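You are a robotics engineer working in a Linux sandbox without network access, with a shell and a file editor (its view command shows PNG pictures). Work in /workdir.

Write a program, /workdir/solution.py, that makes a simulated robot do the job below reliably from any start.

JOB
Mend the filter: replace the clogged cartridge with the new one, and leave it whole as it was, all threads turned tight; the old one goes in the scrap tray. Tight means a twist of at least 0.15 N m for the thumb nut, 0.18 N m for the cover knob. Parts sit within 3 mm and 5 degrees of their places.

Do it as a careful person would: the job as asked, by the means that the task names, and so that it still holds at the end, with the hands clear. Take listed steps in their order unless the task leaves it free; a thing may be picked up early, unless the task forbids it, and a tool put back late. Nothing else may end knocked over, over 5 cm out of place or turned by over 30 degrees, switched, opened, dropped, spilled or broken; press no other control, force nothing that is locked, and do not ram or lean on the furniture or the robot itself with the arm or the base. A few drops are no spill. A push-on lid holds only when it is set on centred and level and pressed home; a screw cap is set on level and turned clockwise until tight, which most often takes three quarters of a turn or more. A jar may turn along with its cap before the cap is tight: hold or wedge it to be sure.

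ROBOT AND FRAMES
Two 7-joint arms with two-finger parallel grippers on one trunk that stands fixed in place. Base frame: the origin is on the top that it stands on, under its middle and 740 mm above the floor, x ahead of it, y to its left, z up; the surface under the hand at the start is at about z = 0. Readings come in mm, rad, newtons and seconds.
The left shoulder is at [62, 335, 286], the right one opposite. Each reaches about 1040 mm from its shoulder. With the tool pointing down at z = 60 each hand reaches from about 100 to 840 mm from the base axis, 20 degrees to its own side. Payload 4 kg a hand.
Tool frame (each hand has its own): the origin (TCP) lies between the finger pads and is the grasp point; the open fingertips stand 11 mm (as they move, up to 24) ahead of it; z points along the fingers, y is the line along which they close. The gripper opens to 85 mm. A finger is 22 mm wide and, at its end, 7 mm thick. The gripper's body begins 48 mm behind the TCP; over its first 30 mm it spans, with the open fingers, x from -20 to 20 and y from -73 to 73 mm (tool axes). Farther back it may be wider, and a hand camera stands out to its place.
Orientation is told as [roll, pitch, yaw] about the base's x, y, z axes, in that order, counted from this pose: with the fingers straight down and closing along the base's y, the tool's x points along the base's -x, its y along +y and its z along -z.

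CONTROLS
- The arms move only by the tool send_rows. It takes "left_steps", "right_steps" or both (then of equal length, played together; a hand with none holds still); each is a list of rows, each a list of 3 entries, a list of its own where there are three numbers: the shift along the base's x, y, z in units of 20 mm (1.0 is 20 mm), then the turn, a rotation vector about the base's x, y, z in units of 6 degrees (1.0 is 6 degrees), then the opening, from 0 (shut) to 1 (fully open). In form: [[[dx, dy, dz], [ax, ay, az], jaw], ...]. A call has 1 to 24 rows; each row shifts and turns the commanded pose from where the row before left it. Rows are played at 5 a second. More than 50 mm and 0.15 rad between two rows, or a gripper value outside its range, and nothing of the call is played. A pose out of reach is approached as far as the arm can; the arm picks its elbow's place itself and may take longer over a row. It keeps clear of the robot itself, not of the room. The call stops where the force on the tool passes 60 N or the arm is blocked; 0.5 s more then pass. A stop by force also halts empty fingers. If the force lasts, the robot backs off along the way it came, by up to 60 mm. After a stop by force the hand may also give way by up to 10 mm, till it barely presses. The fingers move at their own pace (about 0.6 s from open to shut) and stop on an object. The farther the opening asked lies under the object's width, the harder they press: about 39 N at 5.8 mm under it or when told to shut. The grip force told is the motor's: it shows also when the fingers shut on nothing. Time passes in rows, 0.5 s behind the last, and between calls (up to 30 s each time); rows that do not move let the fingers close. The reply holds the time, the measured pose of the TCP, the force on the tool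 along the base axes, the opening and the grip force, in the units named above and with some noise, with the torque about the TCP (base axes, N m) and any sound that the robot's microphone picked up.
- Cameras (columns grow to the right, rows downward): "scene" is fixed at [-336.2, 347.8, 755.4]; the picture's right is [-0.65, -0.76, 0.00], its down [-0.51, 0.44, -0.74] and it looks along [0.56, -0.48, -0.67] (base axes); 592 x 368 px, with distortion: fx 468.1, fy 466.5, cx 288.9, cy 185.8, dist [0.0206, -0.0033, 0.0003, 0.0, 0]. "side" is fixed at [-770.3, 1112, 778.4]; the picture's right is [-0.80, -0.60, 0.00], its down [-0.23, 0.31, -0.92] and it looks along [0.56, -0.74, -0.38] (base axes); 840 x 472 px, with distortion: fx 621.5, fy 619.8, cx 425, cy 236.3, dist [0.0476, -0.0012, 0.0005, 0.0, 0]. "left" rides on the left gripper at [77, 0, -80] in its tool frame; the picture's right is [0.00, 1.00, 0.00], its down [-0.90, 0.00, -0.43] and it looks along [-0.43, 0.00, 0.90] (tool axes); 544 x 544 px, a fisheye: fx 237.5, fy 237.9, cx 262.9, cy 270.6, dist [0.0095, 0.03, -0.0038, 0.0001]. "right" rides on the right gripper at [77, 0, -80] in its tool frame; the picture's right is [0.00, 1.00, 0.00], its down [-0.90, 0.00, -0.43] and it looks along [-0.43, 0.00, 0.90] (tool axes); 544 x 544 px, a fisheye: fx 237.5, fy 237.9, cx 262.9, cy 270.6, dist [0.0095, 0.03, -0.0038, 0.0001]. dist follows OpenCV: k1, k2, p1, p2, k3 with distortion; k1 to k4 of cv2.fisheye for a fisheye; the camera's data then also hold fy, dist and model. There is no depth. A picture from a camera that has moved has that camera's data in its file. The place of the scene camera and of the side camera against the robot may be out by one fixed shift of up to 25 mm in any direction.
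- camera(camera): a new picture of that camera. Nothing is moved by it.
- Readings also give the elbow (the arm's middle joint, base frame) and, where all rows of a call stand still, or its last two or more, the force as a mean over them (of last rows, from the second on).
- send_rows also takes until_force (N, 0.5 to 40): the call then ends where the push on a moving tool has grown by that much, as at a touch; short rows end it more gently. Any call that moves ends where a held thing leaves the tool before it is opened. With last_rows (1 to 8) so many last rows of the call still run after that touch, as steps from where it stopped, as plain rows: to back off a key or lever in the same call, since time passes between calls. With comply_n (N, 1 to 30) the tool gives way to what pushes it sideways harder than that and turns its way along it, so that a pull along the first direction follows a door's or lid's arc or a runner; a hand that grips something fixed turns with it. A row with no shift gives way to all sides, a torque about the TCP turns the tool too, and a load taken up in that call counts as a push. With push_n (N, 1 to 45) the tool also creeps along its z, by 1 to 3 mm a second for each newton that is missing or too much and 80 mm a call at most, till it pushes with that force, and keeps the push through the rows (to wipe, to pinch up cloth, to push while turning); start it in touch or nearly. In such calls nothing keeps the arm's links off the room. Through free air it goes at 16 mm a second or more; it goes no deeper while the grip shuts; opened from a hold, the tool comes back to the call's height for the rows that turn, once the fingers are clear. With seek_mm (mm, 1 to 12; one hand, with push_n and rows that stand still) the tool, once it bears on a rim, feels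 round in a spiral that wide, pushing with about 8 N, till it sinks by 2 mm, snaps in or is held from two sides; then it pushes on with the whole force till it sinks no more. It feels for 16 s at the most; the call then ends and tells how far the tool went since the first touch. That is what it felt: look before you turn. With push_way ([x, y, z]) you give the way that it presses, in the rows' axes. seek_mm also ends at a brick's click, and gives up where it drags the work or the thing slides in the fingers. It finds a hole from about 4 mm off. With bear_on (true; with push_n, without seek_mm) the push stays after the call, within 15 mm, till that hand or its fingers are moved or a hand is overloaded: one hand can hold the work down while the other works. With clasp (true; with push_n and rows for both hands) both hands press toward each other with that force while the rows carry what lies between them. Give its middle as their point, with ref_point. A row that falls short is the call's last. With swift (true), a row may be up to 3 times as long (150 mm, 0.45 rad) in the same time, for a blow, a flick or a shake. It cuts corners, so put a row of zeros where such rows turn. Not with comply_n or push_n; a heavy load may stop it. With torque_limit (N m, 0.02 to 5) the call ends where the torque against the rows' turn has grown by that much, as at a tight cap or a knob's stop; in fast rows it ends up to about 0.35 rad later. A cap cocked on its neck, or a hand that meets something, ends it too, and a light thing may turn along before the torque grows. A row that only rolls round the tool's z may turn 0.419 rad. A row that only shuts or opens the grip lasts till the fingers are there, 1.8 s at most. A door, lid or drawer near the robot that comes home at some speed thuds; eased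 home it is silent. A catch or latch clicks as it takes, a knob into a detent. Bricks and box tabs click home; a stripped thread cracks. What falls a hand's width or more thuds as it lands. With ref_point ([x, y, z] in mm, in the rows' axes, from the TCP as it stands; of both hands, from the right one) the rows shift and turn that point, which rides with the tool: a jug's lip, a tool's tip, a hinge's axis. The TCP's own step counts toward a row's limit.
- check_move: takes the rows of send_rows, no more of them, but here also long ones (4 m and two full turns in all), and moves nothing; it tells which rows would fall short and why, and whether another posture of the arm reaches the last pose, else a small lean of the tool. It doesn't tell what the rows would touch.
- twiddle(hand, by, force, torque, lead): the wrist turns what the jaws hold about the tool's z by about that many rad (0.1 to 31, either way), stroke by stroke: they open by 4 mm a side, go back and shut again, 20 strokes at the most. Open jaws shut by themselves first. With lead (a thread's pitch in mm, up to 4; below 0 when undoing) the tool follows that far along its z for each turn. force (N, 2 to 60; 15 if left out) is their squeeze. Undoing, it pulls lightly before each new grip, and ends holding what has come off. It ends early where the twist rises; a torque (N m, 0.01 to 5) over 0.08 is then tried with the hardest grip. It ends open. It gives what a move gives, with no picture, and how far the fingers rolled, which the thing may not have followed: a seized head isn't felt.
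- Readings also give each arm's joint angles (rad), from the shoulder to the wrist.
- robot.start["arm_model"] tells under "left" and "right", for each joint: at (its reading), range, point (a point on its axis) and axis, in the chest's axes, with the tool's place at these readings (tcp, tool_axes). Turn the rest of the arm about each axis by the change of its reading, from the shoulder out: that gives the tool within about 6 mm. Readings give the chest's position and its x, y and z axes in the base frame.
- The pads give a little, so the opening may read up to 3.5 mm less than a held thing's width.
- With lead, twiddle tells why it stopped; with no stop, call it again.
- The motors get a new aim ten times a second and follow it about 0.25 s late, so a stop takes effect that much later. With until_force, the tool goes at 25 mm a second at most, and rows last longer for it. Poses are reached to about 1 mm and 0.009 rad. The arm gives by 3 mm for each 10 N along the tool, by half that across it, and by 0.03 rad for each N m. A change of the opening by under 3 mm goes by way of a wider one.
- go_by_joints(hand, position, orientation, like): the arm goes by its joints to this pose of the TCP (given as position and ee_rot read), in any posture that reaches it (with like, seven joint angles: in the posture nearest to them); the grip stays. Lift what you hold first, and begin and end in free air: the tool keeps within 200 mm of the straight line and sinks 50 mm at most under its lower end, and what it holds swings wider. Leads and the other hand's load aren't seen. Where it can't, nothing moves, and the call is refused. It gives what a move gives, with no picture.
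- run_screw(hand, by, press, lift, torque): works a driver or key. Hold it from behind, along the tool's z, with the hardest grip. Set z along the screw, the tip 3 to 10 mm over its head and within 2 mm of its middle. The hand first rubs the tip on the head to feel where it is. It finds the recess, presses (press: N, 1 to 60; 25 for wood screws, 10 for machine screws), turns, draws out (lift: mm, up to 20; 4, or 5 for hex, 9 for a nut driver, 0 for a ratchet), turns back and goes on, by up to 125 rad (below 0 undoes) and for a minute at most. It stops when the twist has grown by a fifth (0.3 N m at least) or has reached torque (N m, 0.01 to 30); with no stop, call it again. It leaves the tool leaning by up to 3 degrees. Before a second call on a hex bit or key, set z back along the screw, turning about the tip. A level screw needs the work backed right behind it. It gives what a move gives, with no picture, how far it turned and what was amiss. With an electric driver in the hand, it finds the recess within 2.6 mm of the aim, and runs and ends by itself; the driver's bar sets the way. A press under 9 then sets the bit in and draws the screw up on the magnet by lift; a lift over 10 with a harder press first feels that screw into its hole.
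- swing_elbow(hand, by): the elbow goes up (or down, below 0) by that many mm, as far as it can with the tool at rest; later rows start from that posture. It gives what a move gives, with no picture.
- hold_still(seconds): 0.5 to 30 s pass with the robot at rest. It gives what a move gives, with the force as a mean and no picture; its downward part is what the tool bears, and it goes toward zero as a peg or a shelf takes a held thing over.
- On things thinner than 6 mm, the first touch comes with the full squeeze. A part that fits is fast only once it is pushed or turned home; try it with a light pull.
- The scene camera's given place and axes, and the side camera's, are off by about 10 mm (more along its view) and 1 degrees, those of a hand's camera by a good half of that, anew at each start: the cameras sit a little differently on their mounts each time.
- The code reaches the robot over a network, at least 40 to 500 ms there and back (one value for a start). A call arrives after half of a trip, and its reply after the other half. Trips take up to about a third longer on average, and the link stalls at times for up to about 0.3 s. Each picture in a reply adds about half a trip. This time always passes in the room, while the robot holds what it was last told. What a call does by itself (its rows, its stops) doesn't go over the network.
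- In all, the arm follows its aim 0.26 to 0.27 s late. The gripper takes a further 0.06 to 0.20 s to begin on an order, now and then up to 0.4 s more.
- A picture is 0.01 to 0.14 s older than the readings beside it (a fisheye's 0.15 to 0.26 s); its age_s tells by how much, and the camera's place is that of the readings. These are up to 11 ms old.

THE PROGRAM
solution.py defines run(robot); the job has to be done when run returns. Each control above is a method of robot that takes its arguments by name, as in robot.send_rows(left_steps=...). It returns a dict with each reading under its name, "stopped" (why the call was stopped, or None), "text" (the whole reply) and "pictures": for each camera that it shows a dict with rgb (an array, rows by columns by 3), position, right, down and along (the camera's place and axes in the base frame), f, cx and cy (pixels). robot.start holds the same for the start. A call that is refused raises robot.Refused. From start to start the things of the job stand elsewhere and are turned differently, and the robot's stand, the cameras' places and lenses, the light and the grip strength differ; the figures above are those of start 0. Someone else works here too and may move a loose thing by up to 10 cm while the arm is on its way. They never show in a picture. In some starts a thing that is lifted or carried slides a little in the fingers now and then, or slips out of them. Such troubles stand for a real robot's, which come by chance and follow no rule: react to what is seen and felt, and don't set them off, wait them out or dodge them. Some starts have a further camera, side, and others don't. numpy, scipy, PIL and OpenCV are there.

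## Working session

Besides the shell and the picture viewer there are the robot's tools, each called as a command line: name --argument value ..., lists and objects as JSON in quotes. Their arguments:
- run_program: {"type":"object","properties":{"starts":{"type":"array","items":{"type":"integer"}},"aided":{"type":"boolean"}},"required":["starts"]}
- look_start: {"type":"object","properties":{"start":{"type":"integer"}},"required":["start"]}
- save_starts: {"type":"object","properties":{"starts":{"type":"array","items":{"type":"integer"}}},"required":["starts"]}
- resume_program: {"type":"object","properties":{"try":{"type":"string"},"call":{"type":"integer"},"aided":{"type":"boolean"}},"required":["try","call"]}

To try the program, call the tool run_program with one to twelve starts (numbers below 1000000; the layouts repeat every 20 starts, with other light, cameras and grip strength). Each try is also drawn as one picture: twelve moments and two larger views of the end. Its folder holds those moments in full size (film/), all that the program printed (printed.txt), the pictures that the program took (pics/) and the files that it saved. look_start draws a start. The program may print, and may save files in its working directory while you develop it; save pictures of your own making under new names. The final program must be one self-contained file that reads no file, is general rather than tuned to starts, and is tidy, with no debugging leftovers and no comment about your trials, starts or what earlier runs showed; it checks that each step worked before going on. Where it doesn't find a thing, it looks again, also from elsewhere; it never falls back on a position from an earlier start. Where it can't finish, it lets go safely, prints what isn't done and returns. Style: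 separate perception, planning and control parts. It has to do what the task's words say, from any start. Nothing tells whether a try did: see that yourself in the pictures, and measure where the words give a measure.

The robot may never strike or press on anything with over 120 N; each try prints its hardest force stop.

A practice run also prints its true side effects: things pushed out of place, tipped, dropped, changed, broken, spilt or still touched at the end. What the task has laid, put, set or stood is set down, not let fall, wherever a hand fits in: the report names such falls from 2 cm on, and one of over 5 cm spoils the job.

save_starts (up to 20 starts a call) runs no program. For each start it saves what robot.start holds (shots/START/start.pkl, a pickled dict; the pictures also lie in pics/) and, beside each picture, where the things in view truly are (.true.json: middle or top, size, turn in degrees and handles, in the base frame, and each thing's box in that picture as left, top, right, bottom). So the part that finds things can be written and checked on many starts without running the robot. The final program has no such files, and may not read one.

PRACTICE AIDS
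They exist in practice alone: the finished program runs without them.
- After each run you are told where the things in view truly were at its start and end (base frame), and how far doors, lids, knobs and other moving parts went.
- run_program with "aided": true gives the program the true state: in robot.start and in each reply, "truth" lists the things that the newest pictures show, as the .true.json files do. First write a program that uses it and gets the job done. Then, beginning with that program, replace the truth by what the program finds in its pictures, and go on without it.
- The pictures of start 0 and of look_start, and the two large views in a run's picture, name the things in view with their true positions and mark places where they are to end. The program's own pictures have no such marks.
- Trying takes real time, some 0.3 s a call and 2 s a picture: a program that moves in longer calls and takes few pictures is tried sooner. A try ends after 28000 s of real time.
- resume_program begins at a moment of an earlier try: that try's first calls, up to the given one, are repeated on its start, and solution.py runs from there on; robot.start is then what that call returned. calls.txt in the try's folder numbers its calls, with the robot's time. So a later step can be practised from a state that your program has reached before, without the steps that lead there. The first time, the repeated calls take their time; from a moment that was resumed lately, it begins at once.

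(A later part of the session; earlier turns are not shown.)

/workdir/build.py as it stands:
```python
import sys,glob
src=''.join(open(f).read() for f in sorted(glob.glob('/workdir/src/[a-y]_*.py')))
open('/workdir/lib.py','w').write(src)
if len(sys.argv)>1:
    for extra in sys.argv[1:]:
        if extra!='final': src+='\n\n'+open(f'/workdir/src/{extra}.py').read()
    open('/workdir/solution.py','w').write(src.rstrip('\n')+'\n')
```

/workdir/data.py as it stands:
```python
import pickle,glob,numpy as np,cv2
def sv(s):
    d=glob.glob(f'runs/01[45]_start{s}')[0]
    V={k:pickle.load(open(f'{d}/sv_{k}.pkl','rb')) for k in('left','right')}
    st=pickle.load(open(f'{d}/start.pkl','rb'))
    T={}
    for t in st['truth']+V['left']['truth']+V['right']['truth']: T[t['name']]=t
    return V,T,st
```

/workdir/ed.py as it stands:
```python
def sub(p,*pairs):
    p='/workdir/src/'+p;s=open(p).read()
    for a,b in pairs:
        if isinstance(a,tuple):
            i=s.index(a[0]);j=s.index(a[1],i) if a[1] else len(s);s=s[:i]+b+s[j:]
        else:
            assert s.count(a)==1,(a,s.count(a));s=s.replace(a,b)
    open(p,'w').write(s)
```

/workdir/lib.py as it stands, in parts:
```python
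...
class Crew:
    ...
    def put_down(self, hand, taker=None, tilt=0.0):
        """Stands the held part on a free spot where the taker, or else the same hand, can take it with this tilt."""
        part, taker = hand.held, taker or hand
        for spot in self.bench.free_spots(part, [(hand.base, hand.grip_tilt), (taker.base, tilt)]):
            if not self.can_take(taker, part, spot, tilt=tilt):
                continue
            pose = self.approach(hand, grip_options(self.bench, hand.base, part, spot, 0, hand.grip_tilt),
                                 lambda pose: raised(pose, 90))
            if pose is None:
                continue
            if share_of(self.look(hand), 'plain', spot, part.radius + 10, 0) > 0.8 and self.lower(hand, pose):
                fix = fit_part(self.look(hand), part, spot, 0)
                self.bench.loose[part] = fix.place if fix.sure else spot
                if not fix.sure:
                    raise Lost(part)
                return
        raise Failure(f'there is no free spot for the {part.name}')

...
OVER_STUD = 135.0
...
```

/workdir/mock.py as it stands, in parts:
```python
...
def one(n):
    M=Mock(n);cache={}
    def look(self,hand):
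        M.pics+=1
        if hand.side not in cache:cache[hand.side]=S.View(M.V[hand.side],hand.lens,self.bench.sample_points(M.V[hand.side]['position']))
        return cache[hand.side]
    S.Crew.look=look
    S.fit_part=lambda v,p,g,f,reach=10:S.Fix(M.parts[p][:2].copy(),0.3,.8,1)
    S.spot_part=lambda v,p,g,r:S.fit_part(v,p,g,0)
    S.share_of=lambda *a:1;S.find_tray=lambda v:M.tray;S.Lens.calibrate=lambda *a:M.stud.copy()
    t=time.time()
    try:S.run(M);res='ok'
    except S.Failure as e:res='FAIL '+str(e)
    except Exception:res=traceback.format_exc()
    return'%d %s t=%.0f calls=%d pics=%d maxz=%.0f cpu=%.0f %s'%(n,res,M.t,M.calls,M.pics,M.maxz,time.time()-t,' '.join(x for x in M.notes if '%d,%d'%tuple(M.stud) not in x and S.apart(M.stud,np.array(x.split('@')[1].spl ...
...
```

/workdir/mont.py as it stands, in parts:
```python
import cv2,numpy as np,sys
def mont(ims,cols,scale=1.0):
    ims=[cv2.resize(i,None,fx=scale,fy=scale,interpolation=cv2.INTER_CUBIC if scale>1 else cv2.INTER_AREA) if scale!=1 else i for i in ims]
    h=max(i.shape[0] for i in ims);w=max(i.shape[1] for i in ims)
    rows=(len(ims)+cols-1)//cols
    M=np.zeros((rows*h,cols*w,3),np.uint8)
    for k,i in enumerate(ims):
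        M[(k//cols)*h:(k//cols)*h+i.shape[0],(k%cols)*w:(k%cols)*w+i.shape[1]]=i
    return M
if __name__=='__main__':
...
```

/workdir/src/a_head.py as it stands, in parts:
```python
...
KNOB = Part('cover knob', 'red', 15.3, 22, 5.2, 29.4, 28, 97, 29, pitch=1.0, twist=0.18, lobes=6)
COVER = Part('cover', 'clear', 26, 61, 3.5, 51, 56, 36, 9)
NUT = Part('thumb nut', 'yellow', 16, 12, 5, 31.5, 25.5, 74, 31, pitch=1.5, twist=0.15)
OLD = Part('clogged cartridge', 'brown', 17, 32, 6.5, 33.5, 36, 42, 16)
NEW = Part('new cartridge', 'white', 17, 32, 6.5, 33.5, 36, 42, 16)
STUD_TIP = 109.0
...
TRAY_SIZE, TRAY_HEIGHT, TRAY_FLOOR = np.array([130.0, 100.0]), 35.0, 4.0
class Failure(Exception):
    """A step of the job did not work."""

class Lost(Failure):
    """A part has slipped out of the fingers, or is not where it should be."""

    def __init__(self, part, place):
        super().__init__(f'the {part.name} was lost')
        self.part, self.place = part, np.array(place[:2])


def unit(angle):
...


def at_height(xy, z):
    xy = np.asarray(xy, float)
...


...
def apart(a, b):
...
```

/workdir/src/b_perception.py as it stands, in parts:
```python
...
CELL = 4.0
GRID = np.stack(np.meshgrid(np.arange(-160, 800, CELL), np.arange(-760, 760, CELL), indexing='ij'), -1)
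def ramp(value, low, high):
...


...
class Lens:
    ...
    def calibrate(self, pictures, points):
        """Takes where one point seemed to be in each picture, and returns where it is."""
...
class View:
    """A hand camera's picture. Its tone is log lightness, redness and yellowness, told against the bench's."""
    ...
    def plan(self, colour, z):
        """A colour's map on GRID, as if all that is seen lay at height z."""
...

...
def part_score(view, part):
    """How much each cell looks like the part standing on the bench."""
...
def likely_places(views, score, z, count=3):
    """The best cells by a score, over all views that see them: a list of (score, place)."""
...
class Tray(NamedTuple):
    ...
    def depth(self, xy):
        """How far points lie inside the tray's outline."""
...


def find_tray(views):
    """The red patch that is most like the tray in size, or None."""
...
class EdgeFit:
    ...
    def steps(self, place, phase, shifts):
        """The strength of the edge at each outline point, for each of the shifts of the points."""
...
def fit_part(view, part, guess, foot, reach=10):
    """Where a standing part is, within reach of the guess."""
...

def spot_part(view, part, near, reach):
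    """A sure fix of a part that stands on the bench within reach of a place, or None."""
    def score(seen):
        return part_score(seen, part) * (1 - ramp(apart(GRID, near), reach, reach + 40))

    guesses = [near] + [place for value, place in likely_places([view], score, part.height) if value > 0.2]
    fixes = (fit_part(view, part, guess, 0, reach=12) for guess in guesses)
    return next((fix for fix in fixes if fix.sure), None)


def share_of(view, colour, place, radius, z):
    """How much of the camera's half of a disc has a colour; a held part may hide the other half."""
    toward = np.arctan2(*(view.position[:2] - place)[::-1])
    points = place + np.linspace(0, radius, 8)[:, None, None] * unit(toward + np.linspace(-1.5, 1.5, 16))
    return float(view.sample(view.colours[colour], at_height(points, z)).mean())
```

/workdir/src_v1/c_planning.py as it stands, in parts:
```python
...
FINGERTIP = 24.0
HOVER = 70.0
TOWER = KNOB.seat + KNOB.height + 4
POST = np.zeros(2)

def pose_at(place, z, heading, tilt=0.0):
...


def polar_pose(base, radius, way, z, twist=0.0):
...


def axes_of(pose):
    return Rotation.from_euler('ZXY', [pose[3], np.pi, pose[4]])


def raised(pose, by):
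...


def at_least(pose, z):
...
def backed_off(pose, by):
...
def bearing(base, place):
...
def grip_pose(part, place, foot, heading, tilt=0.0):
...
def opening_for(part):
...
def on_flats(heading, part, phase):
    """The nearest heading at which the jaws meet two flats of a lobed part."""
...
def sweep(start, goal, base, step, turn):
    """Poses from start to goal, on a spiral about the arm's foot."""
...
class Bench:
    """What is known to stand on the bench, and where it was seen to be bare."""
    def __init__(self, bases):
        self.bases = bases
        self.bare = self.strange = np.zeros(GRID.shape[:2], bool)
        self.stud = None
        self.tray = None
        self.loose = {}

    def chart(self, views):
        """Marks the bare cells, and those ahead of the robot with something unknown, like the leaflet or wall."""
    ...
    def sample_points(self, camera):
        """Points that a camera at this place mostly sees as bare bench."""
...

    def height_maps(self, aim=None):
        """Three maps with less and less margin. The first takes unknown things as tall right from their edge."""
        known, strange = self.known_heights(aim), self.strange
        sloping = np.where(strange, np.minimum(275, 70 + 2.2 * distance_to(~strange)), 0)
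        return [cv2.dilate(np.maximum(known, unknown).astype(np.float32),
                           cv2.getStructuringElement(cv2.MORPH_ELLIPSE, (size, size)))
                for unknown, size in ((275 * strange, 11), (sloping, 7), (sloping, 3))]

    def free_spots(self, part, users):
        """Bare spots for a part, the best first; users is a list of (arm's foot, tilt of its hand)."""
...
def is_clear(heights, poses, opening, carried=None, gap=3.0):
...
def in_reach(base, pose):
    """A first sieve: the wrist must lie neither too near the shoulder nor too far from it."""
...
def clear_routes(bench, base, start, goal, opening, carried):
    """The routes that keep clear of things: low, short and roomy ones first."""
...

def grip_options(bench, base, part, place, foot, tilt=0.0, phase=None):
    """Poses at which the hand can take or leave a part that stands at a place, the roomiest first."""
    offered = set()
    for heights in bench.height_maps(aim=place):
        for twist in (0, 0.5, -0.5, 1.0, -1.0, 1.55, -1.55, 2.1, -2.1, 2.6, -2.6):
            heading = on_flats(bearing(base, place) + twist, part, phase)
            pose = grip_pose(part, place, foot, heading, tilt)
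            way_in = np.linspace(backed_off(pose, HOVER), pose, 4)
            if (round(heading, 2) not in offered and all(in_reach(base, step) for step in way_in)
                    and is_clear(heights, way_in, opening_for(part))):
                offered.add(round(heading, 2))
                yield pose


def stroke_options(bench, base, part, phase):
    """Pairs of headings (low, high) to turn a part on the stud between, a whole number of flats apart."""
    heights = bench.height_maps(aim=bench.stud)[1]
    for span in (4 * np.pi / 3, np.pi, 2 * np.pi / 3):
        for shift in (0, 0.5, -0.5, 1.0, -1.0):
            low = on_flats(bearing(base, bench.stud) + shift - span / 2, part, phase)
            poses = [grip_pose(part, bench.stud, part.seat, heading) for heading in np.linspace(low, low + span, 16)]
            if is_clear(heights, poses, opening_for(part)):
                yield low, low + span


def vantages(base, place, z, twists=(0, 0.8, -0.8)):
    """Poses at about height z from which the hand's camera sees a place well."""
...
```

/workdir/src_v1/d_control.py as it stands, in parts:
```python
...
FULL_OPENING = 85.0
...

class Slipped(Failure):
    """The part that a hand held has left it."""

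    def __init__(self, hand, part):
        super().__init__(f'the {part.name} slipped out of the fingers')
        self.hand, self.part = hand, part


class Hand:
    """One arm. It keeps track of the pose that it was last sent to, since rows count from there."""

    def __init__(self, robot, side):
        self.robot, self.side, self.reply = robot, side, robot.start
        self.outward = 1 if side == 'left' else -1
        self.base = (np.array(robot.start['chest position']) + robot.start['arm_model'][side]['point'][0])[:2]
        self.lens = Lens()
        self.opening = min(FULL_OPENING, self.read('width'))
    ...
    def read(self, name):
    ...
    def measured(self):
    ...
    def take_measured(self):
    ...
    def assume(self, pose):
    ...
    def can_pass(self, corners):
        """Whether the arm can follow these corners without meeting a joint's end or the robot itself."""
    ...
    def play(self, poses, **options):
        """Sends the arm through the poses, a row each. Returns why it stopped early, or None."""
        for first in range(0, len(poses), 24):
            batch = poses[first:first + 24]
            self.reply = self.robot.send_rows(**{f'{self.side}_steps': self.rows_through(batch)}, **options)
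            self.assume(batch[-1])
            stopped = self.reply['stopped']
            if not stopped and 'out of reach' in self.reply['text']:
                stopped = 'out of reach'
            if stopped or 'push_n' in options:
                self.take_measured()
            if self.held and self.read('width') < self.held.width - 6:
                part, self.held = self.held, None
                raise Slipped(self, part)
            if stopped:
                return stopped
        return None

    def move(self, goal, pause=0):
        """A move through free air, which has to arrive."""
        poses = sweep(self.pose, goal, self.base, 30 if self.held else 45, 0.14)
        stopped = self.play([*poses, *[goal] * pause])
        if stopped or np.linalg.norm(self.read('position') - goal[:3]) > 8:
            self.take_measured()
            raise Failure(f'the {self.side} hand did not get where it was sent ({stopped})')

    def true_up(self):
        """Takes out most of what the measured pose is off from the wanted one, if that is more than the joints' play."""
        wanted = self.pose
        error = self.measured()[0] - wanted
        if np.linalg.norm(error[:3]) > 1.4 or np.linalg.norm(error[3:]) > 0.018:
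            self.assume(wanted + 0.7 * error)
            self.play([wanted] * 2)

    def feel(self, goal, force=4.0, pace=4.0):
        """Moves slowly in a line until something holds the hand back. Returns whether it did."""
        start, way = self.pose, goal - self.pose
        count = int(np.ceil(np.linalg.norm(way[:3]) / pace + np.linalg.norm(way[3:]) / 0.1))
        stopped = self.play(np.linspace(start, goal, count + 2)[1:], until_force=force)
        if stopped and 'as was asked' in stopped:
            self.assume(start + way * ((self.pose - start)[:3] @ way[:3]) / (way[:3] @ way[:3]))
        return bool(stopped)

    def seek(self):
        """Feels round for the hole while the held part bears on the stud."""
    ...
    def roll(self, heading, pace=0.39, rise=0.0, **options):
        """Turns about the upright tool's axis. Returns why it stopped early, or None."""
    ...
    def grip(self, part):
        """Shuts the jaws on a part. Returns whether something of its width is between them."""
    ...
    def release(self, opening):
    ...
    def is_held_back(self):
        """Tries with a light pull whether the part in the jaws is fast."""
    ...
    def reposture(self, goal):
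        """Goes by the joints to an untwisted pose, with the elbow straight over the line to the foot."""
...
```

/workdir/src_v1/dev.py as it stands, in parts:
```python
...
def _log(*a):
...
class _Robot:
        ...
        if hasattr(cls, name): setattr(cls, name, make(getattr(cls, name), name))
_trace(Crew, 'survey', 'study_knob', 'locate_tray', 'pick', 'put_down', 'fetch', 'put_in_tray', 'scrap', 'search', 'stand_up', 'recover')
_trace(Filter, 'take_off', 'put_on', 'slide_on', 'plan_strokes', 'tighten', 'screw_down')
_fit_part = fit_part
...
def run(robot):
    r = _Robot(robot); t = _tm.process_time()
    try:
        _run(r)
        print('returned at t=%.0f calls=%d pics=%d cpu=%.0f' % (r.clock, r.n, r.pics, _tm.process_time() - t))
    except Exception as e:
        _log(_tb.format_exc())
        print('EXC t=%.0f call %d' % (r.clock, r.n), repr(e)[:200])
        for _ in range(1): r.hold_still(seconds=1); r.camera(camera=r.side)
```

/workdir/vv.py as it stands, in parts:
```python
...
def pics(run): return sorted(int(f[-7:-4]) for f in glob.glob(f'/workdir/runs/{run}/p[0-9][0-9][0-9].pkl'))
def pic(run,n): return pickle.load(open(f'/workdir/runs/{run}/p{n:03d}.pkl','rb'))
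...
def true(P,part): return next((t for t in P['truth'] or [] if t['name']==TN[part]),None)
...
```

```bash
cd /workdir && python3 - <<'E'
from ed import sub
sub('b_perception.py',
(("def spot_part(","def share_of("),
'''def spot_part(view, part, near, reach, is_free):
    """A sure fix of a part that stands on a free piece of the bench within reach of a place, or None."""
    def score(seen):
        return part_score(seen, part) * (1 - ramp(apart(GRID, near), reach, reach + 40))

    guesses = [near] + [place for value, place in likely_places([view], score, part.height) if value > 0.2]
    fixes = (fit_part(view, part, guess, 0, reach=12) for guess in guesses)
    return next((fix for fix in fixes if fix.sure and is_free(fix.place)), None)


def is_on_stud(view, part, stud, foot):
    """Whether a part shows on the stud at this height. The cover there takes its colour from what is under it."""
    fix = fit_part(view, part, stud, foot, reach=6)
    return apart(fix.place, stud) < 3.5 and (fix.edges > 0.6 if part.colour == 'clear' else fix.sure)


'''))
sub('c_planning.py',
('''        self.loose = {}

''','''        self.stack = {part: part.seat for part in (OLD, NUT, COVER, KNOB)}     # on the stud: height of the foot
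        self.loose = {}                                                         # on the bench: place
        self.missing = {}                                                       # where it was last known to be

    def lose(self, part, place):
        self.stack.pop(part, None)
        self.loose.pop(part, None)
        self.missing[part] = place

    def is_free(self, part, place):
        """Whether nothing else is known to stand at a place."""
        others = [spot for other, spot in self.loose.items() if other is not part]
        return apart(place, self.stud) > 55 and all(apart(place, spot) > 25 for spot in others)

'''),
(("def grip_options(","def stroke_options("),
'''def has_room(heights, part, pose):
    return is_clear(heights, np.linspace(backed_off(pose, HOVER), pose, 4), opening_for(part))


def grip_options(bench, base, part, place, foot, tilt=0.0, phase=None, roomy=False):
    """Poses at which the hand can take or leave a part that stands at a place, the roomiest first."""
    offered = set()
    for heights in bench.height_maps(aim=place)[:2 if roomy else 3]:
        for twist in (0, 0.5, -0.5, 1.0, -1.0, 1.55, -1.55, 2.1, -2.1, 2.6, -2.6):
            heading = on_flats(bearing(base, place) + twist, part, phase)
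            pose = grip_pose(part, place, foot, heading, tilt)
            if (round(heading, 2) not in offered and in_reach(base, pose) and in_reach(base, backed_off(pose, HOVER))
                    and has_room(heights, part, pose)):
                offered.add(round(heading, 2))
                yield pose


'''))
sub('d_control.py',
(("class Slipped(","class Hand:"),''),
("raise Slipped(self, part)","raise Lost(part, self.read('position'))"),
(("    def move(self","    def feel("),
'''    def move(self, goal, pause=0):
        """A move through free air, which has to arrive."""
        for _ in range(2):
            stopped = self.play([*sweep(self.pose, goal, self.base, 30 if self.held else 45, 0.14), *[goal] * pause])
            if stopped:
                break
            if np.linalg.norm(self.read('position') - goal[:3]) < 8:
                return
            self.take_measured()
        raise Failure(f'the {self.side} hand did not get where it was sent ({stopped})')

    def true_up(self):
        """Takes out what the measured pose is off from the wanted one, if that is more than the joints' play."""
        wanted = self.pose
        for play in (1.4, 2.0, 2.0):
            error = self.measured()[0] - wanted
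            if np.linalg.norm(error[:3]) < play and np.linalg.norm(error[3:]) < 0.013 * play:
                return
            self.assume(wanted + 0.7 * error)
            self.play([wanted] * 2)

'''))
E
cat > src/e_crew.py <<'E'

# ======================================================================================================
# Handling: the two hands at the bench
# ======================================================================================================

TILTS = (0.0, -0.35, -0.7, 0.35)
OVERVIEWS = ((-0.7, 0), (-1.1, 0.9), (-0.3, -0.9), (-0.7, 1.8), (-0.7, -1.8))


class Crew:
    """The worker is the hand that is better placed for the filter; the helper brings and takes what it
    can't reach. While one of them is in use, the other rests out of its way."""

    def __init__(self, robot):
        self.hands = [Hand(robot, side) for side in ('left', 'right')]
        self.worker, self.helper = self.hands
        self.bench = Bench([hand.base for hand in self.hands])
        self.resting = set()

    # ---- getting about

    def go(self, hand, goal, then=()):
        """Takes a hand to a pose from which it can go on through further ones. Returns whether it could."""
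        for corners in islice(clear_routes(self.bench, hand.base, hand.pose, goal, hand.opening, hand.held), 6):
            if hand.can_pass([*corners, *then]):
                for corner in corners[:-1]:
                    if not (np.allclose(corner, hand.pose, atol=0.5) or np.allclose(corner, goal)):
                        hand.move(corner)
                hand.move(goal, pause=2)
                return True
        return False

    def approach(self, hand, options, over):
        """Takes a hand over the first of these poses that it can get down to. Returns that pose, or None."""
        return next((pose for pose in options if self.go(hand, over(pose), then=[pose])), None)

    def rest(self, hand):
        if hand in self.resting:
            return
        radius, way, z = (220, -0.35, 430) if hand is self.worker else (280, 1.2, 480)
        goal = polar_pose(hand.base, radius, way * hand.outward, z)
        if not self.go(hand, goal):
            hand.rise_to(330)
        hand.reposture(goal)
        self.resting.add(hand)

    def use(self, hand):
        self.rest(self.helper if hand is self.worker else self.worker)
        self.resting.discard(hand)

    def back_off(self, hand):
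        """Gets a hand up from whatever it was at. What is fast on the stud stays there."""
        if hand in self.resting:
            return
        hand.take_measured()
        clear = at_least(hand.pose, OVER_STUD + COVER.grip)
        if hand.held in self.bench.stack or not hand.held or hand.feel(clear, force=10):
            if hand.held and hand.held not in self.bench.stack:
                self.bench.lose(hand.held, hand.pose[:2])
            hand.release(max(hand.opening, hand.read('width') + 16, KNOB.width + 16))
            hand.feel(clear, force=10)

    # ---- looking

    def look(self, hand):
        """Takes a picture, and follows up any loose part that it shows to be gone from its place."""
        picture = hand.picture()
        view = View(picture, hand.lens, self.bench.sample_points(picture['position']))
        for part, place in list(self.bench.loose.items()):
            if share_of(view, 'plain', place, part.radius, part.height) > 0.8:
                self.spot(view, part)
        return view

    def spot(self, view, part):
        fix = spot_part(view, part, self.bench.loose[part], 150, partial(self.bench.is_free, part))
        if fix:
            self.bench.loose[part] = fix.place
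        return fix

    def survey(self):
        """Finds the filter, the new cartridge and the tray from high above, and then the filter exactly."""
        self.resting.clear()
        for hand in self.hands:
            hand.opening = FULL_OPENING
            hand.rise_to(400)
        for hand in sorted(self.hands, key=lambda hand: hand.outward * hand.pose[1]):
            hand.reposture(overview(hand.base, hand.outward, *OVERVIEWS[0]))
        views = []
        for way, twist in OVERVIEWS:
            for hand in self.hands:
                hand.move(overview(hand.base, hand.outward, way, twist), pause=2)
                views.append(self.look(hand))
            filter_likeness, stud = likely_places(views, filter_score, KNOB.seat + KNOB.height)[0]
            cartridge_likeness, place = likely_places(views, partial(part_score, part=NEW), NEW.height)[0]
            tray = find_tray(views)
            if tray and min(filter_likeness, cartridge_likeness) > 0.5:
                break
        if not tray or min(filter_likeness, cartridge_likeness) < 0.2:
            raise Failure('the filter, the new cartridge and the tray were not all found')
        self.bench.stud, self.bench.tray, self.bench.loose[NEW] = stud, tray, place
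        self.worker, self.helper = sorted(self.hands, key=lambda hand: abs(apart(hand.base, stud) - 480))
        self.bench.chart(views)
        self.study_knob(self.helper)
        if not any(self.study_knob(self.worker) < 1 for _ in range(3)):
            raise Failure('the knob could not be measured')
        self.bench.tray = find_tray(views) or tray
        self.bench.chart(views)

    def study_knob(self, hand):
        """Finds the filter's axis, and how the hand's camera sits on its mount, from views all round the knob.
        Returns by how much the views then still differ."""
        self.use(hand)
        top, place, views, fixes = KNOB.seat + KNOB.height, self.bench.stud, [], []
        for over, twist in ((110, 0), (70, 1.6), (38, 1.6), (38, 0), (38, -1.6), (80, -1.6), (60, 0)):
            if self.go(hand, pose_at(place, top + over, bearing(hand.base, place) + twist)):
                view = self.look(hand)
                fix = fit_part(view, KNOB, place, KNOB.seat, reach=14 if fixes else 24)
                if fix.sure:
                    views.append(view)
                    fixes.append(fix)
                    place = np.mean([fix.place for fix in fixes], 0)
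        if len(fixes) < 4:
            return np.inf
        self.bench.stud = hand.lens.calibrate([view.picture for view in views],
                                              [at_height(fix.place, top) for fix in fixes])
        places = [fit_part(view, KNOB, self.bench.stud, KNOB.seat, reach=3).place for view in views]
        return float(np.median(apart(places, self.bench.stud)))

    def locate(self, hand, part):
        """Looks for a part on the bench round where it was last seen. Returns a fix, or None."""
        for z, twists in ((120, (0, 0.8, -0.8)), (170, (1.6, -1.6, 0.8)), (170, (-1.6, -0.8, 0))):
            if any(self.go(hand, pose) for pose in vantages(hand.base, self.bench.loose[part], part.height + z, twists)):
                fix = self.spot(self.look(hand), part)
                if fix:
                    return fix
        return None

    def locate_tray(self, hand):
        """Looks for the tray round where it was last seen."""
        for twists in ((0, 0.8, -0.8), (1.6, -1.6, 0.8), (-1.6, -0.8, 0)):
            last = self.bench.tray.centre
            short = last - 70 * unit(bearing(hand.base, last) + twists[0])
            if any(self.go(hand, pose) for pose in vantages(hand.base, short, 190, twists)):
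                tray = find_tray([self.look(hand)])
                if tray:
                    self.bench.tray = tray
                    return
        raise Failure('the scrap tray was not found again')

    def guesses(self, part, place):
        """Where a missing part may be: at its last place, or else where something like it shows from high above."""
        yield place
        views = []
        for hand in self.hands:
            self.use(hand)
            views += [self.look(hand) for way, twist in OVERVIEWS[:3]
                      if self.go(hand, overview(hand.base, hand.outward, way, twist))]
        for likeness, guess in likely_places(views, partial(part_score, part=part), part.height):
            if likeness > 0.1 and self.bench.is_free(part, guess):
                yield guess

    def search(self, part, place):
        """Looks for a missing part on the bench. Returns whether it was found."""
        for guess in self.guesses(part, place):
            hand = min(self.hands, key=lambda hand: abs(apart(hand.base, guess) - 450) - 80 * (hand is self.worker))
            self.use(hand)
            self.bench.loose[part] = guess
            if self.locate(hand, part):
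                return True
            del self.bench.loose[part]
        return False

    # ---- taking and leaving

    def can_take(self, hand, part, place, foot=0.0, tilt=0.0, roomy=False):
        return next(grip_options(self.bench, hand.base, part, place, foot, tilt, roomy=roomy), None) is not None

    def has_room(self, part, place, pose):
        return has_room(self.bench.height_maps(aim=place)[-1], part, pose)

    def close_on(self, hand, part, pose):
        """Comes down on a part along the fingers and grips it. Returns whether it is held."""
        hand.move(backed_off(pose, 45))
        if not hand.feel(pose):
            hand.true_up()
            if hand.grip(part):
                return True
            hand.release(opening_for(part))
        hand.move(backed_off(pose, HOVER))
        return False

    def pick(self, hand, part, tilt=0.0):
        """Takes a part up from the bench. Returns False if this hand can't get at it so."""
        for _ in range(5):
            if not self.can_take(hand, part, self.bench.loose[part], tilt=tilt):
                return False
            self.use(hand)
            hand.opening = opening_for(part)
            fix = self.locate(hand, part)
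            if not fix:
                break
            options = grip_options(self.bench, hand.base, part, fix.place, 0, tilt, fix.phase)
            pose = self.approach(hand, options, lambda pose: backed_off(pose, HOVER))
            if pose is None:
                return False
            near = fit_part(self.look(hand), part, fix.place, 0, reach=8)
            if near.sure and self.has_room(part, fix.place, pose) and self.close_on(
                    hand, part, grip_pose(part, near.place, 0, on_flats(pose[3], part, near.phase), tilt)):
                del self.bench.loose[part]
                hand.move(raised(hand.pose, 40))
                return True
        raise Lost(part, self.bench.loose[part])

    def lower(self, hand, pose):
        """Lowers the held part till it stands and lets go. Returns False if it met something too soon."""
        part, over = hand.held, hand.pose
        if hand.feel(raised(pose, 20)) or not hand.feel(raised(pose, -8), pace=2):
            hand.move(over)
            return False
        hand.release(part.width + 16)
        hand.move(backed_off(hand.pose, HOVER), pause=2)
        return True

    def put_down(self, hand, taker=None, tilt=0.0):
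        """Stands the held part on a free spot where the taker, or else the same hand, can take it with this tilt."""
        part, taker = hand.held, taker or hand
        spots = list(self.bench.free_spots(part, [(hand.base, hand.grip_tilt), (taker.base, tilt)]))
        for spot in (spot for roomy in (True, False) for spot in spots
                     if self.can_take(taker, part, spot, tilt=tilt, roomy=roomy)):
            pose = self.approach(hand, grip_options(self.bench, hand.base, part, spot, 0, hand.grip_tilt),
                                 lambda pose: raised(pose, 90))
            if (pose is not None and share_of(self.look(hand), 'plain', spot, part.radius + 10, 0) > 0.8
                    and self.bench.is_free(part, spot) and self.has_room(part, None, pose) and self.lower(hand, pose)):
                self.bench.loose[part] = spot
                if not self.spot(self.look(hand), part):
                    raise Lost(part, spot)
                return
        raise Failure(f'there is no free spot for the {part.name}')

    def fetch(self, part, hand, tilt=0.0):
        """Gets a part into a hand with this tilt, if need be by way of a better spot. Returns whether it did."""
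        for _ in range(3):
            for holder in self.hands:
                if holder.held and holder is hand and abs(hand.grip_tilt - tilt) < 0.05:
                    return True
                if holder.held:
                    self.put_down(holder, hand, tilt)
            if self.pick(hand, part, tilt):
                return True
            ways = [(other, lean) for lean in TILTS for other in self.hands if (other, lean) != (hand, tilt)]
            if not any(self.pick(other, part, lean) for other, lean in ways):
                break
        return False

    def put_in_tray(self, hand):
        """Stands the held part in the middle of the tray. Returns False if this hand can't get there so."""
        part, tilt = hand.held, hand.grip_tilt
        for _ in range(4):
            if not self.can_take(hand, part, self.bench.tray.centre, TRAY_FLOOR, tilt):
                return False
            self.locate_tray(hand)
            centre = self.bench.tray.centre
            pose = self.approach(hand, grip_options(self.bench, hand.base, part, centre, TRAY_FLOOR, tilt),
                                 lambda pose: raised(pose, 90))
            if pose is None:
                return False
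            if share_of(self.look(hand), 'red', centre, 36, TRAY_FLOOR) > 0.8 and self.lower(hand, pose):
                if not lies_in_tray(self.look(hand), part, self.bench.tray):
                    raise Lost(part, centre)
                return True
        raise Failure(f'the {part.name} could not be set down in the tray')

    def scrap(self, part):
        """Gets a part that a hand holds, or that stands on the bench, into the tray."""
        for tilt in TILTS:
            for hand in (self.worker, self.helper):
                if (self.can_take(hand, part, self.bench.tray.centre, TRAY_FLOOR, tilt)
                        and self.fetch(part, hand, tilt) and self.put_in_tray(hand)):
                    return
        raise Failure('the scrap tray is out of reach')

    def is_scrapped(self, part):
        """Looks whether a part lies in the tray."""
        hand = min(self.hands, key=lambda hand: abs(apart(hand.base, self.bench.tray.centre) - 450))
        self.use(hand)
        self.locate_tray(hand)
        return lies_in_tray(self.look(hand), part, self.bench.tray)
E
cat > src/f_job.py <<'E'


# ======================================================================================================
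# The job
# ======================================================================================================

TURN = 2 * np.pi
MOST_TURNS = 12
TRIES = 8


class Filter:
    """The work at the stud, all of it done by the worker."""

    def __init__(self, crew):
        self.crew, self.bench = crew, crew.bench
        self.thread_top = {part: part.seat for part in (NEW, *self.bench.stack)}    # highest foot that was fast

    @property
    def hand(self):
        return self.crew.worker

    def pose(self, part, foot, heading):
        return grip_pose(part, self.bench.stud, foot, heading)

    def come_over(self, part):
        """Brings the worker over the stud, at the height that clears it with this part."""
        self.crew.use(self.hand)
        self.hand.opening = self.hand.opening if self.hand.held else opening_for(part)
        options = grip_options(self.bench, self.hand.base, part, self.bench.stud, part.seat)
        if self.crew.approach(self.hand, options, lambda pose: at_least(pose, OVER_STUD + part.grip)) is None:
            raise Failure('the filter is out of reach')

    def look(self, part):
        self.come_over(part)
        return self.crew.look(self.hand)

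    def search(self, part):
        """Looks whether a missing part is on the stud, and notes how high."""
        view = self.look(part)
        for foot in (self.thread_top[part], *np.arange(part.seat, STUD_TIP, 4)):
            if is_on_stud(view, part, self.bench.stud, foot):
                self.bench.stack[part] = foot
                return True
        return False

    def plan_strokes(self, part, phase):
        for low, high in stroke_options(self.bench, self.hand.base, part, phase):
            if self.hand.can_pass([self.pose(part, OVER_STUD, low), self.pose(part, part.seat, low),
                                   self.pose(part, part.seat, high), self.pose(part, OVER_STUD, high)]):
                return low, high
        raise Failure(f'the wrist has no room to turn the {part.name}')

    def regrip(self, part, heading):
        """Lets go of a part on its thread, winds the wrist to a heading and grips it again."""
        hand, pose = self.hand, self.pose(part, self.bench.stack[part], heading)
        hand.release(part.width + 16)
        if hand.roll(heading) or hand.play([pose] * 2):
            raise Failure('the wrist could not be wound back')
        hand.true_up()
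        if not hand.grip(part):
            raise Lost(part, self.bench.stud)

    def take_off(self, part):
        """Takes the top part off the stud."""
        hand, foot = self.hand, self.bench.stack[part]
        fix = fit_part(self.look(part), part, self.bench.stud, foot, reach=5)
        if part.pitch:
            low, high = self.plan_strokes(part, fix.phase)
            hand.roll(low)
        if not self.crew.close_on(hand, part, self.pose(part, foot, hand.pose[3])):
            raise Lost(part, self.bench.stud)
        if part.pitch:
            self.unscrew(part, low, high)
        if hand.feel(at_least(hand.pose, OVER_STUD + part.grip), force=10):
            raise Failure(f'the {part.name} does not come off')
        del self.bench.stack[part]
        if part.pitch:
            hand.roll((low + high) / 2)

    def unscrew(self, part, low, high):
        """Turns the held part back till a light pull lifts it, and notes how high its thread goes."""
        hand, stack, rise = self.hand, self.bench.stack, part.pitch * (high - low) / TURN
        while stack[part] < part.seat + MOST_TURNS * part.pitch:
            if hand.roll(high, rise=rise, torque_limit=1.0):
                break
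            if not hand.is_held_back():
                return
            stack[part] += rise
            self.thread_top[part] = max(self.thread_top[part], stack[part])
            self.regrip(part, low)
        raise Failure(f'the {part.name} does not come undone')

    def slide_on(self, part, foot):
        """Lowers the held part over the stud till its foot bears at about this height."""
        hand = self.hand
        home = self.pose(part, foot, hand.pose[3])
        over, under = at_least(home, STUD_TIP + 10 + part.grip), home[2] - 6

        def is_caught(force):
            if not hand.feel(raised(hand.pose, under - hand.pose[2]), force, pace=2):
                raise Failure(f'the {part.name} does not come to bear on the filter')
            return hand.pose[2] > home[2] + 3

        for _ in range(2):
            hand.move(over, pause=1)
            hand.true_up()
            if not (is_caught(4) and is_caught(6)):
                return
            hand.seek()
            if hand.pose[2] <= home[2] + 3 or not is_caught(6):
                return
            hand.feel(at_least(hand.pose, over[2]), force=10)
        raise Failure(f'the {part.name} does not go over the stud')

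    def put_on(self, part):
        """Puts the held part in its place on the filter, and makes it tight if it has a thread."""
        hand = self.hand
        self.come_over(part)
        if part.pitch:
            self.screw_on(part)
        else:
            self.slide_on(part, part.seat)
        self.bench.stack[part] = part.seat
        hand.release(part.width + 16)
        hand.move(at_least(hand.pose, TOWER + 40))
        if part.pitch:
            hand.roll(bearing(hand.base, self.bench.stud))
        if part.colour != 'clear' and not is_on_stud(self.look(part), part, self.bench.stud, part.seat):
            raise Lost(part, self.bench.stud)

    def screw_on(self, part):
        hand, (low, high) = self.hand, self.plan_strokes(part, None)
        for _ in range(3):
            hand.roll(high)
            self.slide_on(part, self.thread_top[part] + 0.3 * part.pitch)
            hand.roll(low, push_n=4)
            if hand.is_held_back():
                return self.screw_down(part, low, high)
            hand.feel(at_least(hand.pose, OVER_STUD + part.grip), force=10)
        raise Failure(f'the thread of the {part.name} does not catch')

    def screw_down(self, part, low, high):
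        """Turns quickly nearly as far as the part was undone, and slowly from there till it is tight."""
        hand, snug = self.hand, False
        left = (self.thread_top[part] - part.seat) / part.pitch * TURN - (high - low)
        while left > -3 * TURN:
            start = on_flats(high, part, hand.pose[3])
            self.bench.stack[part] = part.seat + part.pitch * max(0.0, left) / TURN
            self.regrip(part, start)
            if snug and self.tighten(part):
                if left > TURN:
                    raise Failure(f'the {part.name} jams on its thread')
                return
            quick = min(left - 0.4 * TURN, hand.pose[3] - low)
            snug = quick > 0.4 and hand.roll(hand.pose[3] - quick, rise=-part.pitch * quick / TURN, torque_limit=0.2)
            if not snug and hand.pose[3] > low + 0.1:
                snug = hand.roll(low, pace=0.07, torque_limit=0.12) or hand.twist() > 0.12
            left -= start - hand.pose[3]
        raise Failure(f'the {part.name} does not get tight')

    def tighten(self, part):
        """Turns on in small steps till three readings show twice the twist that is asked for, or the fingers
        slide. Returns whether the part is tight."""
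        twists = [0.0] * 3
        for step in range(30):
            self.hand.roll(self.hand.pose[3] - 0.04)
            twists = sorted([*twists, self.hand.twist()])[1:]
            if twists[0] > 2 * part.twist or (step > 8 and twists[0] < 0.07):
                break
        return twists[0] > 1.3 * part.twist


class Job:
    """The steps in their order. Each can be taken up again from whatever state a mishap has left."""

    def __init__(self, robot):
        self.troubles = (Failure, robot.Refused)
        self.crew = Crew(robot)
        self.bench, self.filter = self.crew.bench, Filter(self.crew)
        self.steps = [('find the things', self.crew.survey),
                      *((f'take off the {part.name}', partial(self.lay_aside, part)) for part in (KNOB, COVER, NUT)),
                      (f'scrap the {OLD.name}', partial(self.scrap, OLD)),
                      *((f'put on the {part.name}', partial(self.fit, part)) for part in (NEW, NUT, COVER, KNOB))]

    def lay_aside(self, part):
        if part in self.bench.stack:
            self.filter.take_off(part)
            self.crew.put_down(self.crew.worker)

    def scrap(self, part):
        if part in self.bench.stack:
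            self.filter.take_off(part)
        if self.crew.worker.held or part in self.bench.loose:
            self.crew.scrap(part)

    def fit(self, part):
        if part in self.bench.stack:
            self.filter.take_off(part)
        if not self.crew.fetch(part, self.crew.worker):
            raise Failure(f'the {part.name} is out of reach')
        self.filter.put_on(part)

    def find(self, part, place):
        """Looks for a missing part wherever it may have got to. Returns whether it was found."""
        return (apart(place, self.bench.stud) < 60 and self.filter.search(part)
                or part is OLD and self.bench.tray.depth(place) > -60 and self.crew.is_scrapped(part)
                or self.crew.search(part, place))

    def empty_hands(self):
        """Backs off and stands a held part on the bench, so that it will be gripped anew."""
        for hand in self.crew.hands:
            self.crew.back_off(hand)
            if hand.held:
                self.crew.put_down(hand)

    def recover(self):
        self.empty_hands()
        for part, place in list(self.bench.missing.items()):
            if not self.find(part, place):
                raise GiveUp(f'the {part.name} is nowhere to be found')
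            del self.bench.missing[part]

    def attempt(self, step):
        """Does a step, and again after a mishap. Returns the last trouble if it can't be done."""
        trouble = None
        for _ in range(TRIES):
            try:
                if trouble:
                    self.recover()
                return step()
            except self.troubles as mishap:
                trouble = mishap
                if isinstance(mishap, Lost):
                    self.bench.lose(mishap.part, mishap.place)
                if isinstance(mishap, GiveUp):
                    break
        return trouble

    def withdraw(self):
        self.empty_hands()
        for hand in self.crew.hands:
            self.crew.rest(hand)

    def do(self):
        for number, (_, step) in enumerate(self.steps):
            trouble = self.attempt(step)
            if trouble:
                print(f'Stopped, since {trouble}. Not done: {", ".join(name for name, _ in self.steps[number:])}.')
                break
        if self.bench.stud is not None:
            self.bench.missing.clear()
            self.attempt(self.withdraw)


def run(robot):
    Job(robot).do()
E
python3 - <<'E'
import sys;sys.path.insert(0,'/workdir')
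from ed import sub
sub('a_head.py',("class Lost(Failure):",'''class GiveUp(Failure):
    """A step can't be made to work by trying again."""


class Lost(Failure):'''))
sub('c_planning.py',("HOVER = 70.0\n","HOVER = 70.0\nOVER_STUD = STUD_TIP + 26\n"),
("def axes_of(pose):",'''def overview(base, outward, way, twist):
    """A pose high over the bench; the way and the twist are told for the left arm."""
    return polar_pose(base, 248, way * outward, 400, twist * outward)


def axes_of(pose):'''))
sub('d_control.py',("    def true_up(self):",'''    def rise_to(self, z):
        """Goes straight up, as far towards this height as the arm reaches."""
        self.play(sweep(self.pose, at_least(self.pose, z), self.base, 30, 0.14))

    def true_up(self):'''))
sub('b_perception.py',("def share_of(",'''def lies_in_tray(view, part, tray):
    """Whether a patch of the part's colour and about its size shows inside the tray."""
    inside = ndimage.binary_opening(view.plan(part.colour, part.height * 0.7) > 0.4) & (tray.depth(GRID) > 2)
    return inside.sum() * CELL ** 2 > part.radius ** 2


def share_of('''))
E
cd /workdir; python3 build.py dev; cat > t12.py <<'E'
from vv import *
for run in ['016_start40']+['019_start%d'%s for s in range(41,47)]:
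    o=[]
    for n in pics(run):
        P=pic(run,n);T=next((t for t in P['truth'] or [] if t['name']=='vac scrap'),None)
        if not T or apart(P['position'],T['top'])>190 or P['position'][2]>330: continue
        t=true(P,OLD);tray=Tray(np.array(T['top'][:2]),np.radians(T['yaw']));v=view(run,n)
        ins=(ndimage.binary_opening(v.plan('brown',22)>0.4)&(tray.depth(GRID)>2)).sum()*16
        o.append('%d:%s %d'%(n,'IN' if t and t['foot_top_z'][0]<6 and tray.depth(np.array(t['centre'][:2]))>0 else 'held' if t and t['foot_top_z'][0]>60 else '-',ins))
    print(run,o)
E
python3 t12.py
```

```text
016_start40 ['14:- 0', '23:- 0', '32:- 0', '283:held 0', '286:held 0', '291:IN 1024']
019_start41 ['15:- 0', '18:- 0', '21:- 0', '26:- 0', '39:- 0', '47:- 0', '50:- 0', '56:- 0', '59:- 0', '62:- 0', '65:- 0', '68:- 0', '146:- 0', '166:- 0', '237:- 0', '316:held 0', '327:held 0', '332:IN 1248', '343:IN 1280', '348:IN 1664', '357:IN 1088', '366:IN 1136', '382:IN 1056', '461:IN 1056', '484:IN 1152', '492:IN 1120', '508:IN 1088', '587:IN 1024']
019_start42 ['41:- 0', '50:- 0', '59:- 0', '140:- 0', '160:- 0', '240:- 0', '269:held 0', '280:held 0', '285:IN 1808', '300:IN 0', '308:IN 0']
019_start43 ['18:- 0', '21:- 0', '130:- 0', '135:- 0', '245:held 0', '249:held 0', '254:IN 1072', '297:IN 640', '402:IN 1136']
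019_start44 ['18:- 0', '21:- 0', '41:- 0', '50:- 0', '59:- 0', '62:- 0', '141:- 0', '161:- 0', '232:- 0', '272:held 0', '275:held 0', '280:IN 1088', '301:IN 272', '309:IN 0', '324:IN 0', '398:IN 0', '414:IN 448', '423:IN 736', '440:IN 0', '521:IN 0']
019_start45 ['15:- 0', '24:- 0', '33:- 0', '248:held 0', '251:held 0', '255:held 0', '260:IN 1104', '321:IN 1008', '326:IN 976', '454:IN 1120']
019_start46 ['282:held 0', '285:held 1200', '290:IN 1360']
```

```bash
cd /workdir && python3 - <<'E'
from ed import sub
sub('f_job.py',
('''        while stack[part] < part.seat + MOST_TURNS * part.pitch:
''','''        if stack[part] > part.seat and not hand.is_held_back():
            return
        while stack[part] < part.seat + MOST_TURNS * part.pitch:
'''))
sub('dev.py',
("'search', 'stand_up', 'recover')","'search', 'stand_up', 'is_scrapped')\n_trace(Job, 'recover', 'find')\n_TROUBLES = []\n_ROBOT = []\ndef _noted(self, *a):\n    Exception.__init__(self, *a); _TROUBLES.append('%d:%s' % (_ROBOT[0].n, a[0])); _log('# !!! TROUBLE', a[0])\nFailure.__init__ = _noted"),
("'tighten', 'screw_down')","'tighten', 'screw_down', 'search')"),
("r = _Robot(robot); t","r = _Robot(robot); _ROBOT.append(r); t"),
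("_tm.process_time() - t))","_tm.process_time() - t), *_TROUBLES[:6], sep='; ')"),
("repr(e)[:200])","repr(e)[:200], *_TROUBLES[:6], sep='; ')"),
)
s=open('mock.py').read()
s=s.replace("S.spot_part=lambda v,p,g,r:S.fit_part(v,p,g,0)","S.spot_part=lambda v,p,g,r,f:S.fit_part(v,p,g,0);S.lies_in_tray=lambda *a:True")
s=s.replace("try:S.run(M);res='ok'","def noted(self,*a):Exception.__init__(self,*a);M.errs.append(a[0])\n    S.Failure.__init__=noted;M.errs=[]\n    try:S.run(M);res='ok %s'%M.errs")
open('mock.py','w').write(s)
E
python3 build.py dev; OMP_NUM_THREADS=1 timeout 570 python3 mock.py $(seq 20 39)
```

```text
20 ok [] t=864 calls=458 pics=44 maxz=154 cpu=15 l:cover k@320,-72 l:cover@248,-188 l:thumb n@248,48 l:clogged@160,44 r:clogged@134,161
21 ok [] t=875 calls=471 pics=44 maxz=174 cpu=15 r:cover k@188,168 r:cover@184,84 r:thumb n@108,140 r:clogged@260,124 l:clogged@373,387
22 ok [] t=863 calls=466 pics=44 maxz=174 cpu=15 r:cover k@112,128 r:cover@368,140 r:thumb n@240,0 r:clogged@160,28 r:clogged@281,384
23 ok [] t=837 calls=437 pics=40 maxz=154 cpu=14 l:cover k@264,-92 l:cover@352,-152 l:thumb n@176,-120 l:clogged@137,-2
24 ok [] t=877 calls=466 pics=44 maxz=174 cpu=16 r:cover k@196,156 r:cover@204,68 r:thumb n@124,108 r:clogged@228,-16 l:clogged@391,473
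25 ok [] t=822 calls=433 pics=40 maxz=154 cpu=13 l:cover k@188,60 l:cover@320,-72 l:thumb n@200,-200 l:clogged@261,150
26 ok [] t=908 calls=475 pics=44 maxz=284 cpu=17 r:cover k@188,168 r:cover@136,100 r:thumb n@188,252 r:clogged@544,-24 l:clogged@509,373
27 ok [] t=866 calls=459 pics=44 maxz=174 cpu=21 r:cover k@224,40 r:cover@344,112 r:thumb n@100,132 r:clogged@362,274 r:new car@153,67
28 ok [] t=863 calls=459 pics=44 maxz=174 cpu=15 r:cover k@320,28 r:cover@248,-88 r:thumb n@152,156 r:clogged@251,268 l:new car@269,139
29 ok [] t=857 calls=460 pics=44 maxz=154 cpu=18 r:cover k@160,0 r:cover@232,44 r:thumb n@220,232 r:clogged@210,371 l:new car@236,-44
30 ok [] t=812 calls=430 pics=40 maxz=154 cpu=14 r:cover k@188,-48 r:cover@280,-12 r:thumb n@268,192 r:clogged@192,317
31 ok [] t=866 calls=457 pics=44 maxz=154 cpu=15 r:cover k@312,112 r:cover@152,164 r:thumb n@256,44 r:clogged@164,68 l:clogged@444,461
32 ok [] t=821 calls=432 pics=40 maxz=154 cpu=14 l:cover k@320,-156 l:cover@248,-52 l:thumb n@80,-140 l:clogged@188,78
33 ok [] t=881 calls=469 pics=44 maxz=174 cpu=16 r:cover k@204,148 r:cover@116,148 r:thumb n@156,72 r:clogged@148,-64 l:clogged@336,453
34 ok [] t=872 calls=463 pics=44 maxz=154 cpu=14 r:cover k@216,-48 r:cover@128,148 r:thumb n@204,204 r:clogged@296,310 l:new car@304,192
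35 ok [] t=897 calls=471 pics=48 maxz=185 cpu=17 r:cover k@296,112 r:cover@196,156 r:thumb n@372,156 r:clogged@220,72 l:clogged@379,433 r:new car@219,71
36 ok [] t=816 calls=429 pics=40 maxz=185 cpu=15 l:cover k@184,-88 l:cover@128,-152 l:thumb n@268,-72 l:clogged@151,50
37 ok [] t=886 calls=474 pics=44 maxz=185 cpu=17 r:cover k@192,160 r:cover@140,92 r:thumb n@108,172 r:clogged@148,-60 l:clogged@412,478
38 ok [] t=861 calls=456 pics=44 maxz=154 cpu=18 l:cover k@268,-176 l:cover@268,36 l:thumb n@80,-140 l:clogged@152,48 r:clogged@197,160
39 ok [] t=862 calls=457 pics=44 maxz=174 cpu=20 r:cover k@188,168 r:cover@160,88 r:thumb n@96,144 r:clogged@404,208 l:clogged@418,328
```

```bash
cd /workdir && python3 - <<'E'
from ed import sub
sub('c_planning.py',
("def height_maps(self, aim=None):","def height_maps(self, aim=None, roomy=False):"),
("(sloping, 7), (sloping, 3))]","(sloping, 7), (sloping, 5 if roomy else 3))]"),
("bench.height_maps(aim=place)[:2 if roomy else 3]:","bench.height_maps(place, roomy):"))
sub('e_crew.py',
(("        spots = list(self.bench.free_spots","            pose = self.approach(hand, grip_options(self.bench, hand.base, part, spot"),
'''        for spot in self.bench.free_spots(part, [(hand.base, hand.grip_tilt), (taker.base, tilt)]):
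            if not self.can_take(taker, part, spot, tilt=tilt, roomy=True):
                continue
'''))
E
python3 build.py dev; OMP_NUM_THREADS=1 timeout 570 python3 mock.py 21 24 26 31 33 35 37 39
```

```text
21 ok [] t=875 calls=471 pics=44 maxz=174 cpu=17 r:cover k@188,168 r:cover@184,84 r:thumb n@108,140 r:clogged@260,124 l:clogged@373,387
24 ok [] t=877 calls=466 pics=44 maxz=174 cpu=16 r:cover k@196,156 r:cover@204,68 r:thumb n@124,108 r:clogged@228,-16 l:clogged@391,473
26 ok [] t=908 calls=475 pics=44 maxz=284 cpu=19 r:cover k@188,168 r:cover@136,100 r:thumb n@188,252 r:clogged@544,-24 l:clogged@509,373
31 ok [] t=866 calls=457 pics=44 maxz=154 cpu=18 r:cover k@312,112 r:cover@152,164 r:thumb n@256,44 r:clogged@164,68 l:clogged@444,461
33 ok [] t=881 calls=469 pics=44 maxz=174 cpu=19 r:cover k@204,148 r:cover@116,148 r:thumb n@156,72 r:clogged@148,-64 l:clogged@336,453
35 ok [] t=897 calls=471 pics=48 maxz=185 cpu=20 r:cover k@296,112 r:cover@196,156 r:thumb n@372,156 r:clogged@220,72 l:clogged@379,433 r:new car@219,71
37 ok [] t=886 calls=474 pics=44 maxz=185 cpu=18 r:cover k@192,160 r:cover@140,92 r:thumb n@108,172 r:clogged@148,-60 l:clogged@412,478
39 ok [] t=861 calls=457 pics=44 maxz=174 cpu=19 r:cover k@188,168 r:cover@160,88 r:thumb n@96,144 r:clogged@120,12 l:clogged@418,328
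```

```bash
cd /workdir && cat t7.py | head -40; python3 - <<'E'
import json,glob
for s in (6,):
    for t in json.load(open(glob.glob(f'/workdir/shots/{s}/pics/*scene.true.json')[0]))['things']: print(t['name'],t.get('centre',t.get('top')),t['size'],t['yaw'])
E
```

```text
from data import *
from lib import *
from mont import mont
import sys
ims=[]
bases=[np.array([60,330.]),np.array([60,-330.])]
for s in [int(x) for x in sys.argv[1:]]:
    V,T,_=sv(s);B=Bench(bases)
    for P in V.values():B.add(View(P,Lens(),B.sample_points()))
    B.stud=np.array(T['cover knob']['centre'][:2]);B.tray=Tray(np.array(T['vac scrap']['top'][:2]),np.radians(T['vac scrap']['yaw']));B.loose[NEW]=np.array(T['new cartridge']['centre'][:2])
    w,h=sorted(bases,key=lambda b:abs(apart(b,B.stud)-480))
    spots=[]
    for p in(KNOB,COVER,NUT,OLD):
        B.loose[p]=next(B.free_spots(p,[(w,0)]+([(h,0)] if p is OLD else [])));spots.append(B.loose[p])
    im=np.dstack([B.bare*110,B.bare*110+np.minimum(B.known_heights(),140),B.bare*110+B.strange()*120]).astype(np.uint8)
    im=cv2.resize(im,None,fx=1.5,fy=1.5,interpolation=0)
    px=lambda xy:tuple(int(v*1.5) for v in cells_of(xy)[::-1])
    for r in(280,600):cv2.circle(im,px(w),int(r/4*1.5),(255,0,0),1)
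    for k,p in enumerate(spots):cv2.circle(im,px(p),4+2*k,(0,255,255),1)
    im=im[::-1,::-1][40:,60:-60].copy();cv2.putText(im,str(s),(4,16),0,0.55,(0,255,255),1);ims.append(im)
cv2.imwrite('v/a.png',mont(ims,4))
new cartridge [77.0, 215.0, 16.0] [34.0, 34.0, 32.0] -95.0
filter cover [297.0, 240.0, 67.0] [52.0, 52.0, 61.0] -135.0
thumb nut [297.0, 240.0, 80.0] [32.0, 32.0, 12.0] -135.0
cover knob [297.0, 240.0, 108.0] [29.0, 34.0, 22.0] -135.0
clogged cartridge [297.0, 240.0, 58.0] [34.0, 34.0, 32.0] -135.0
vac scrap [509.0, 373.0, 4.0] [124.0, 94.0] -158.0
filter leaflet [367.0, 36.0, 133.0] [420.0, 193.0, 265.0] -130.0
scrap tray [509.0, 373.0, 18.0] [130.0, 100.0, 35.0] -158.0
```

View /workdir/runs/019_start46/film/11.png

```text
The path /workdir/runs/019_start46/film/11.png does not exist. Please provide a valid path.
```

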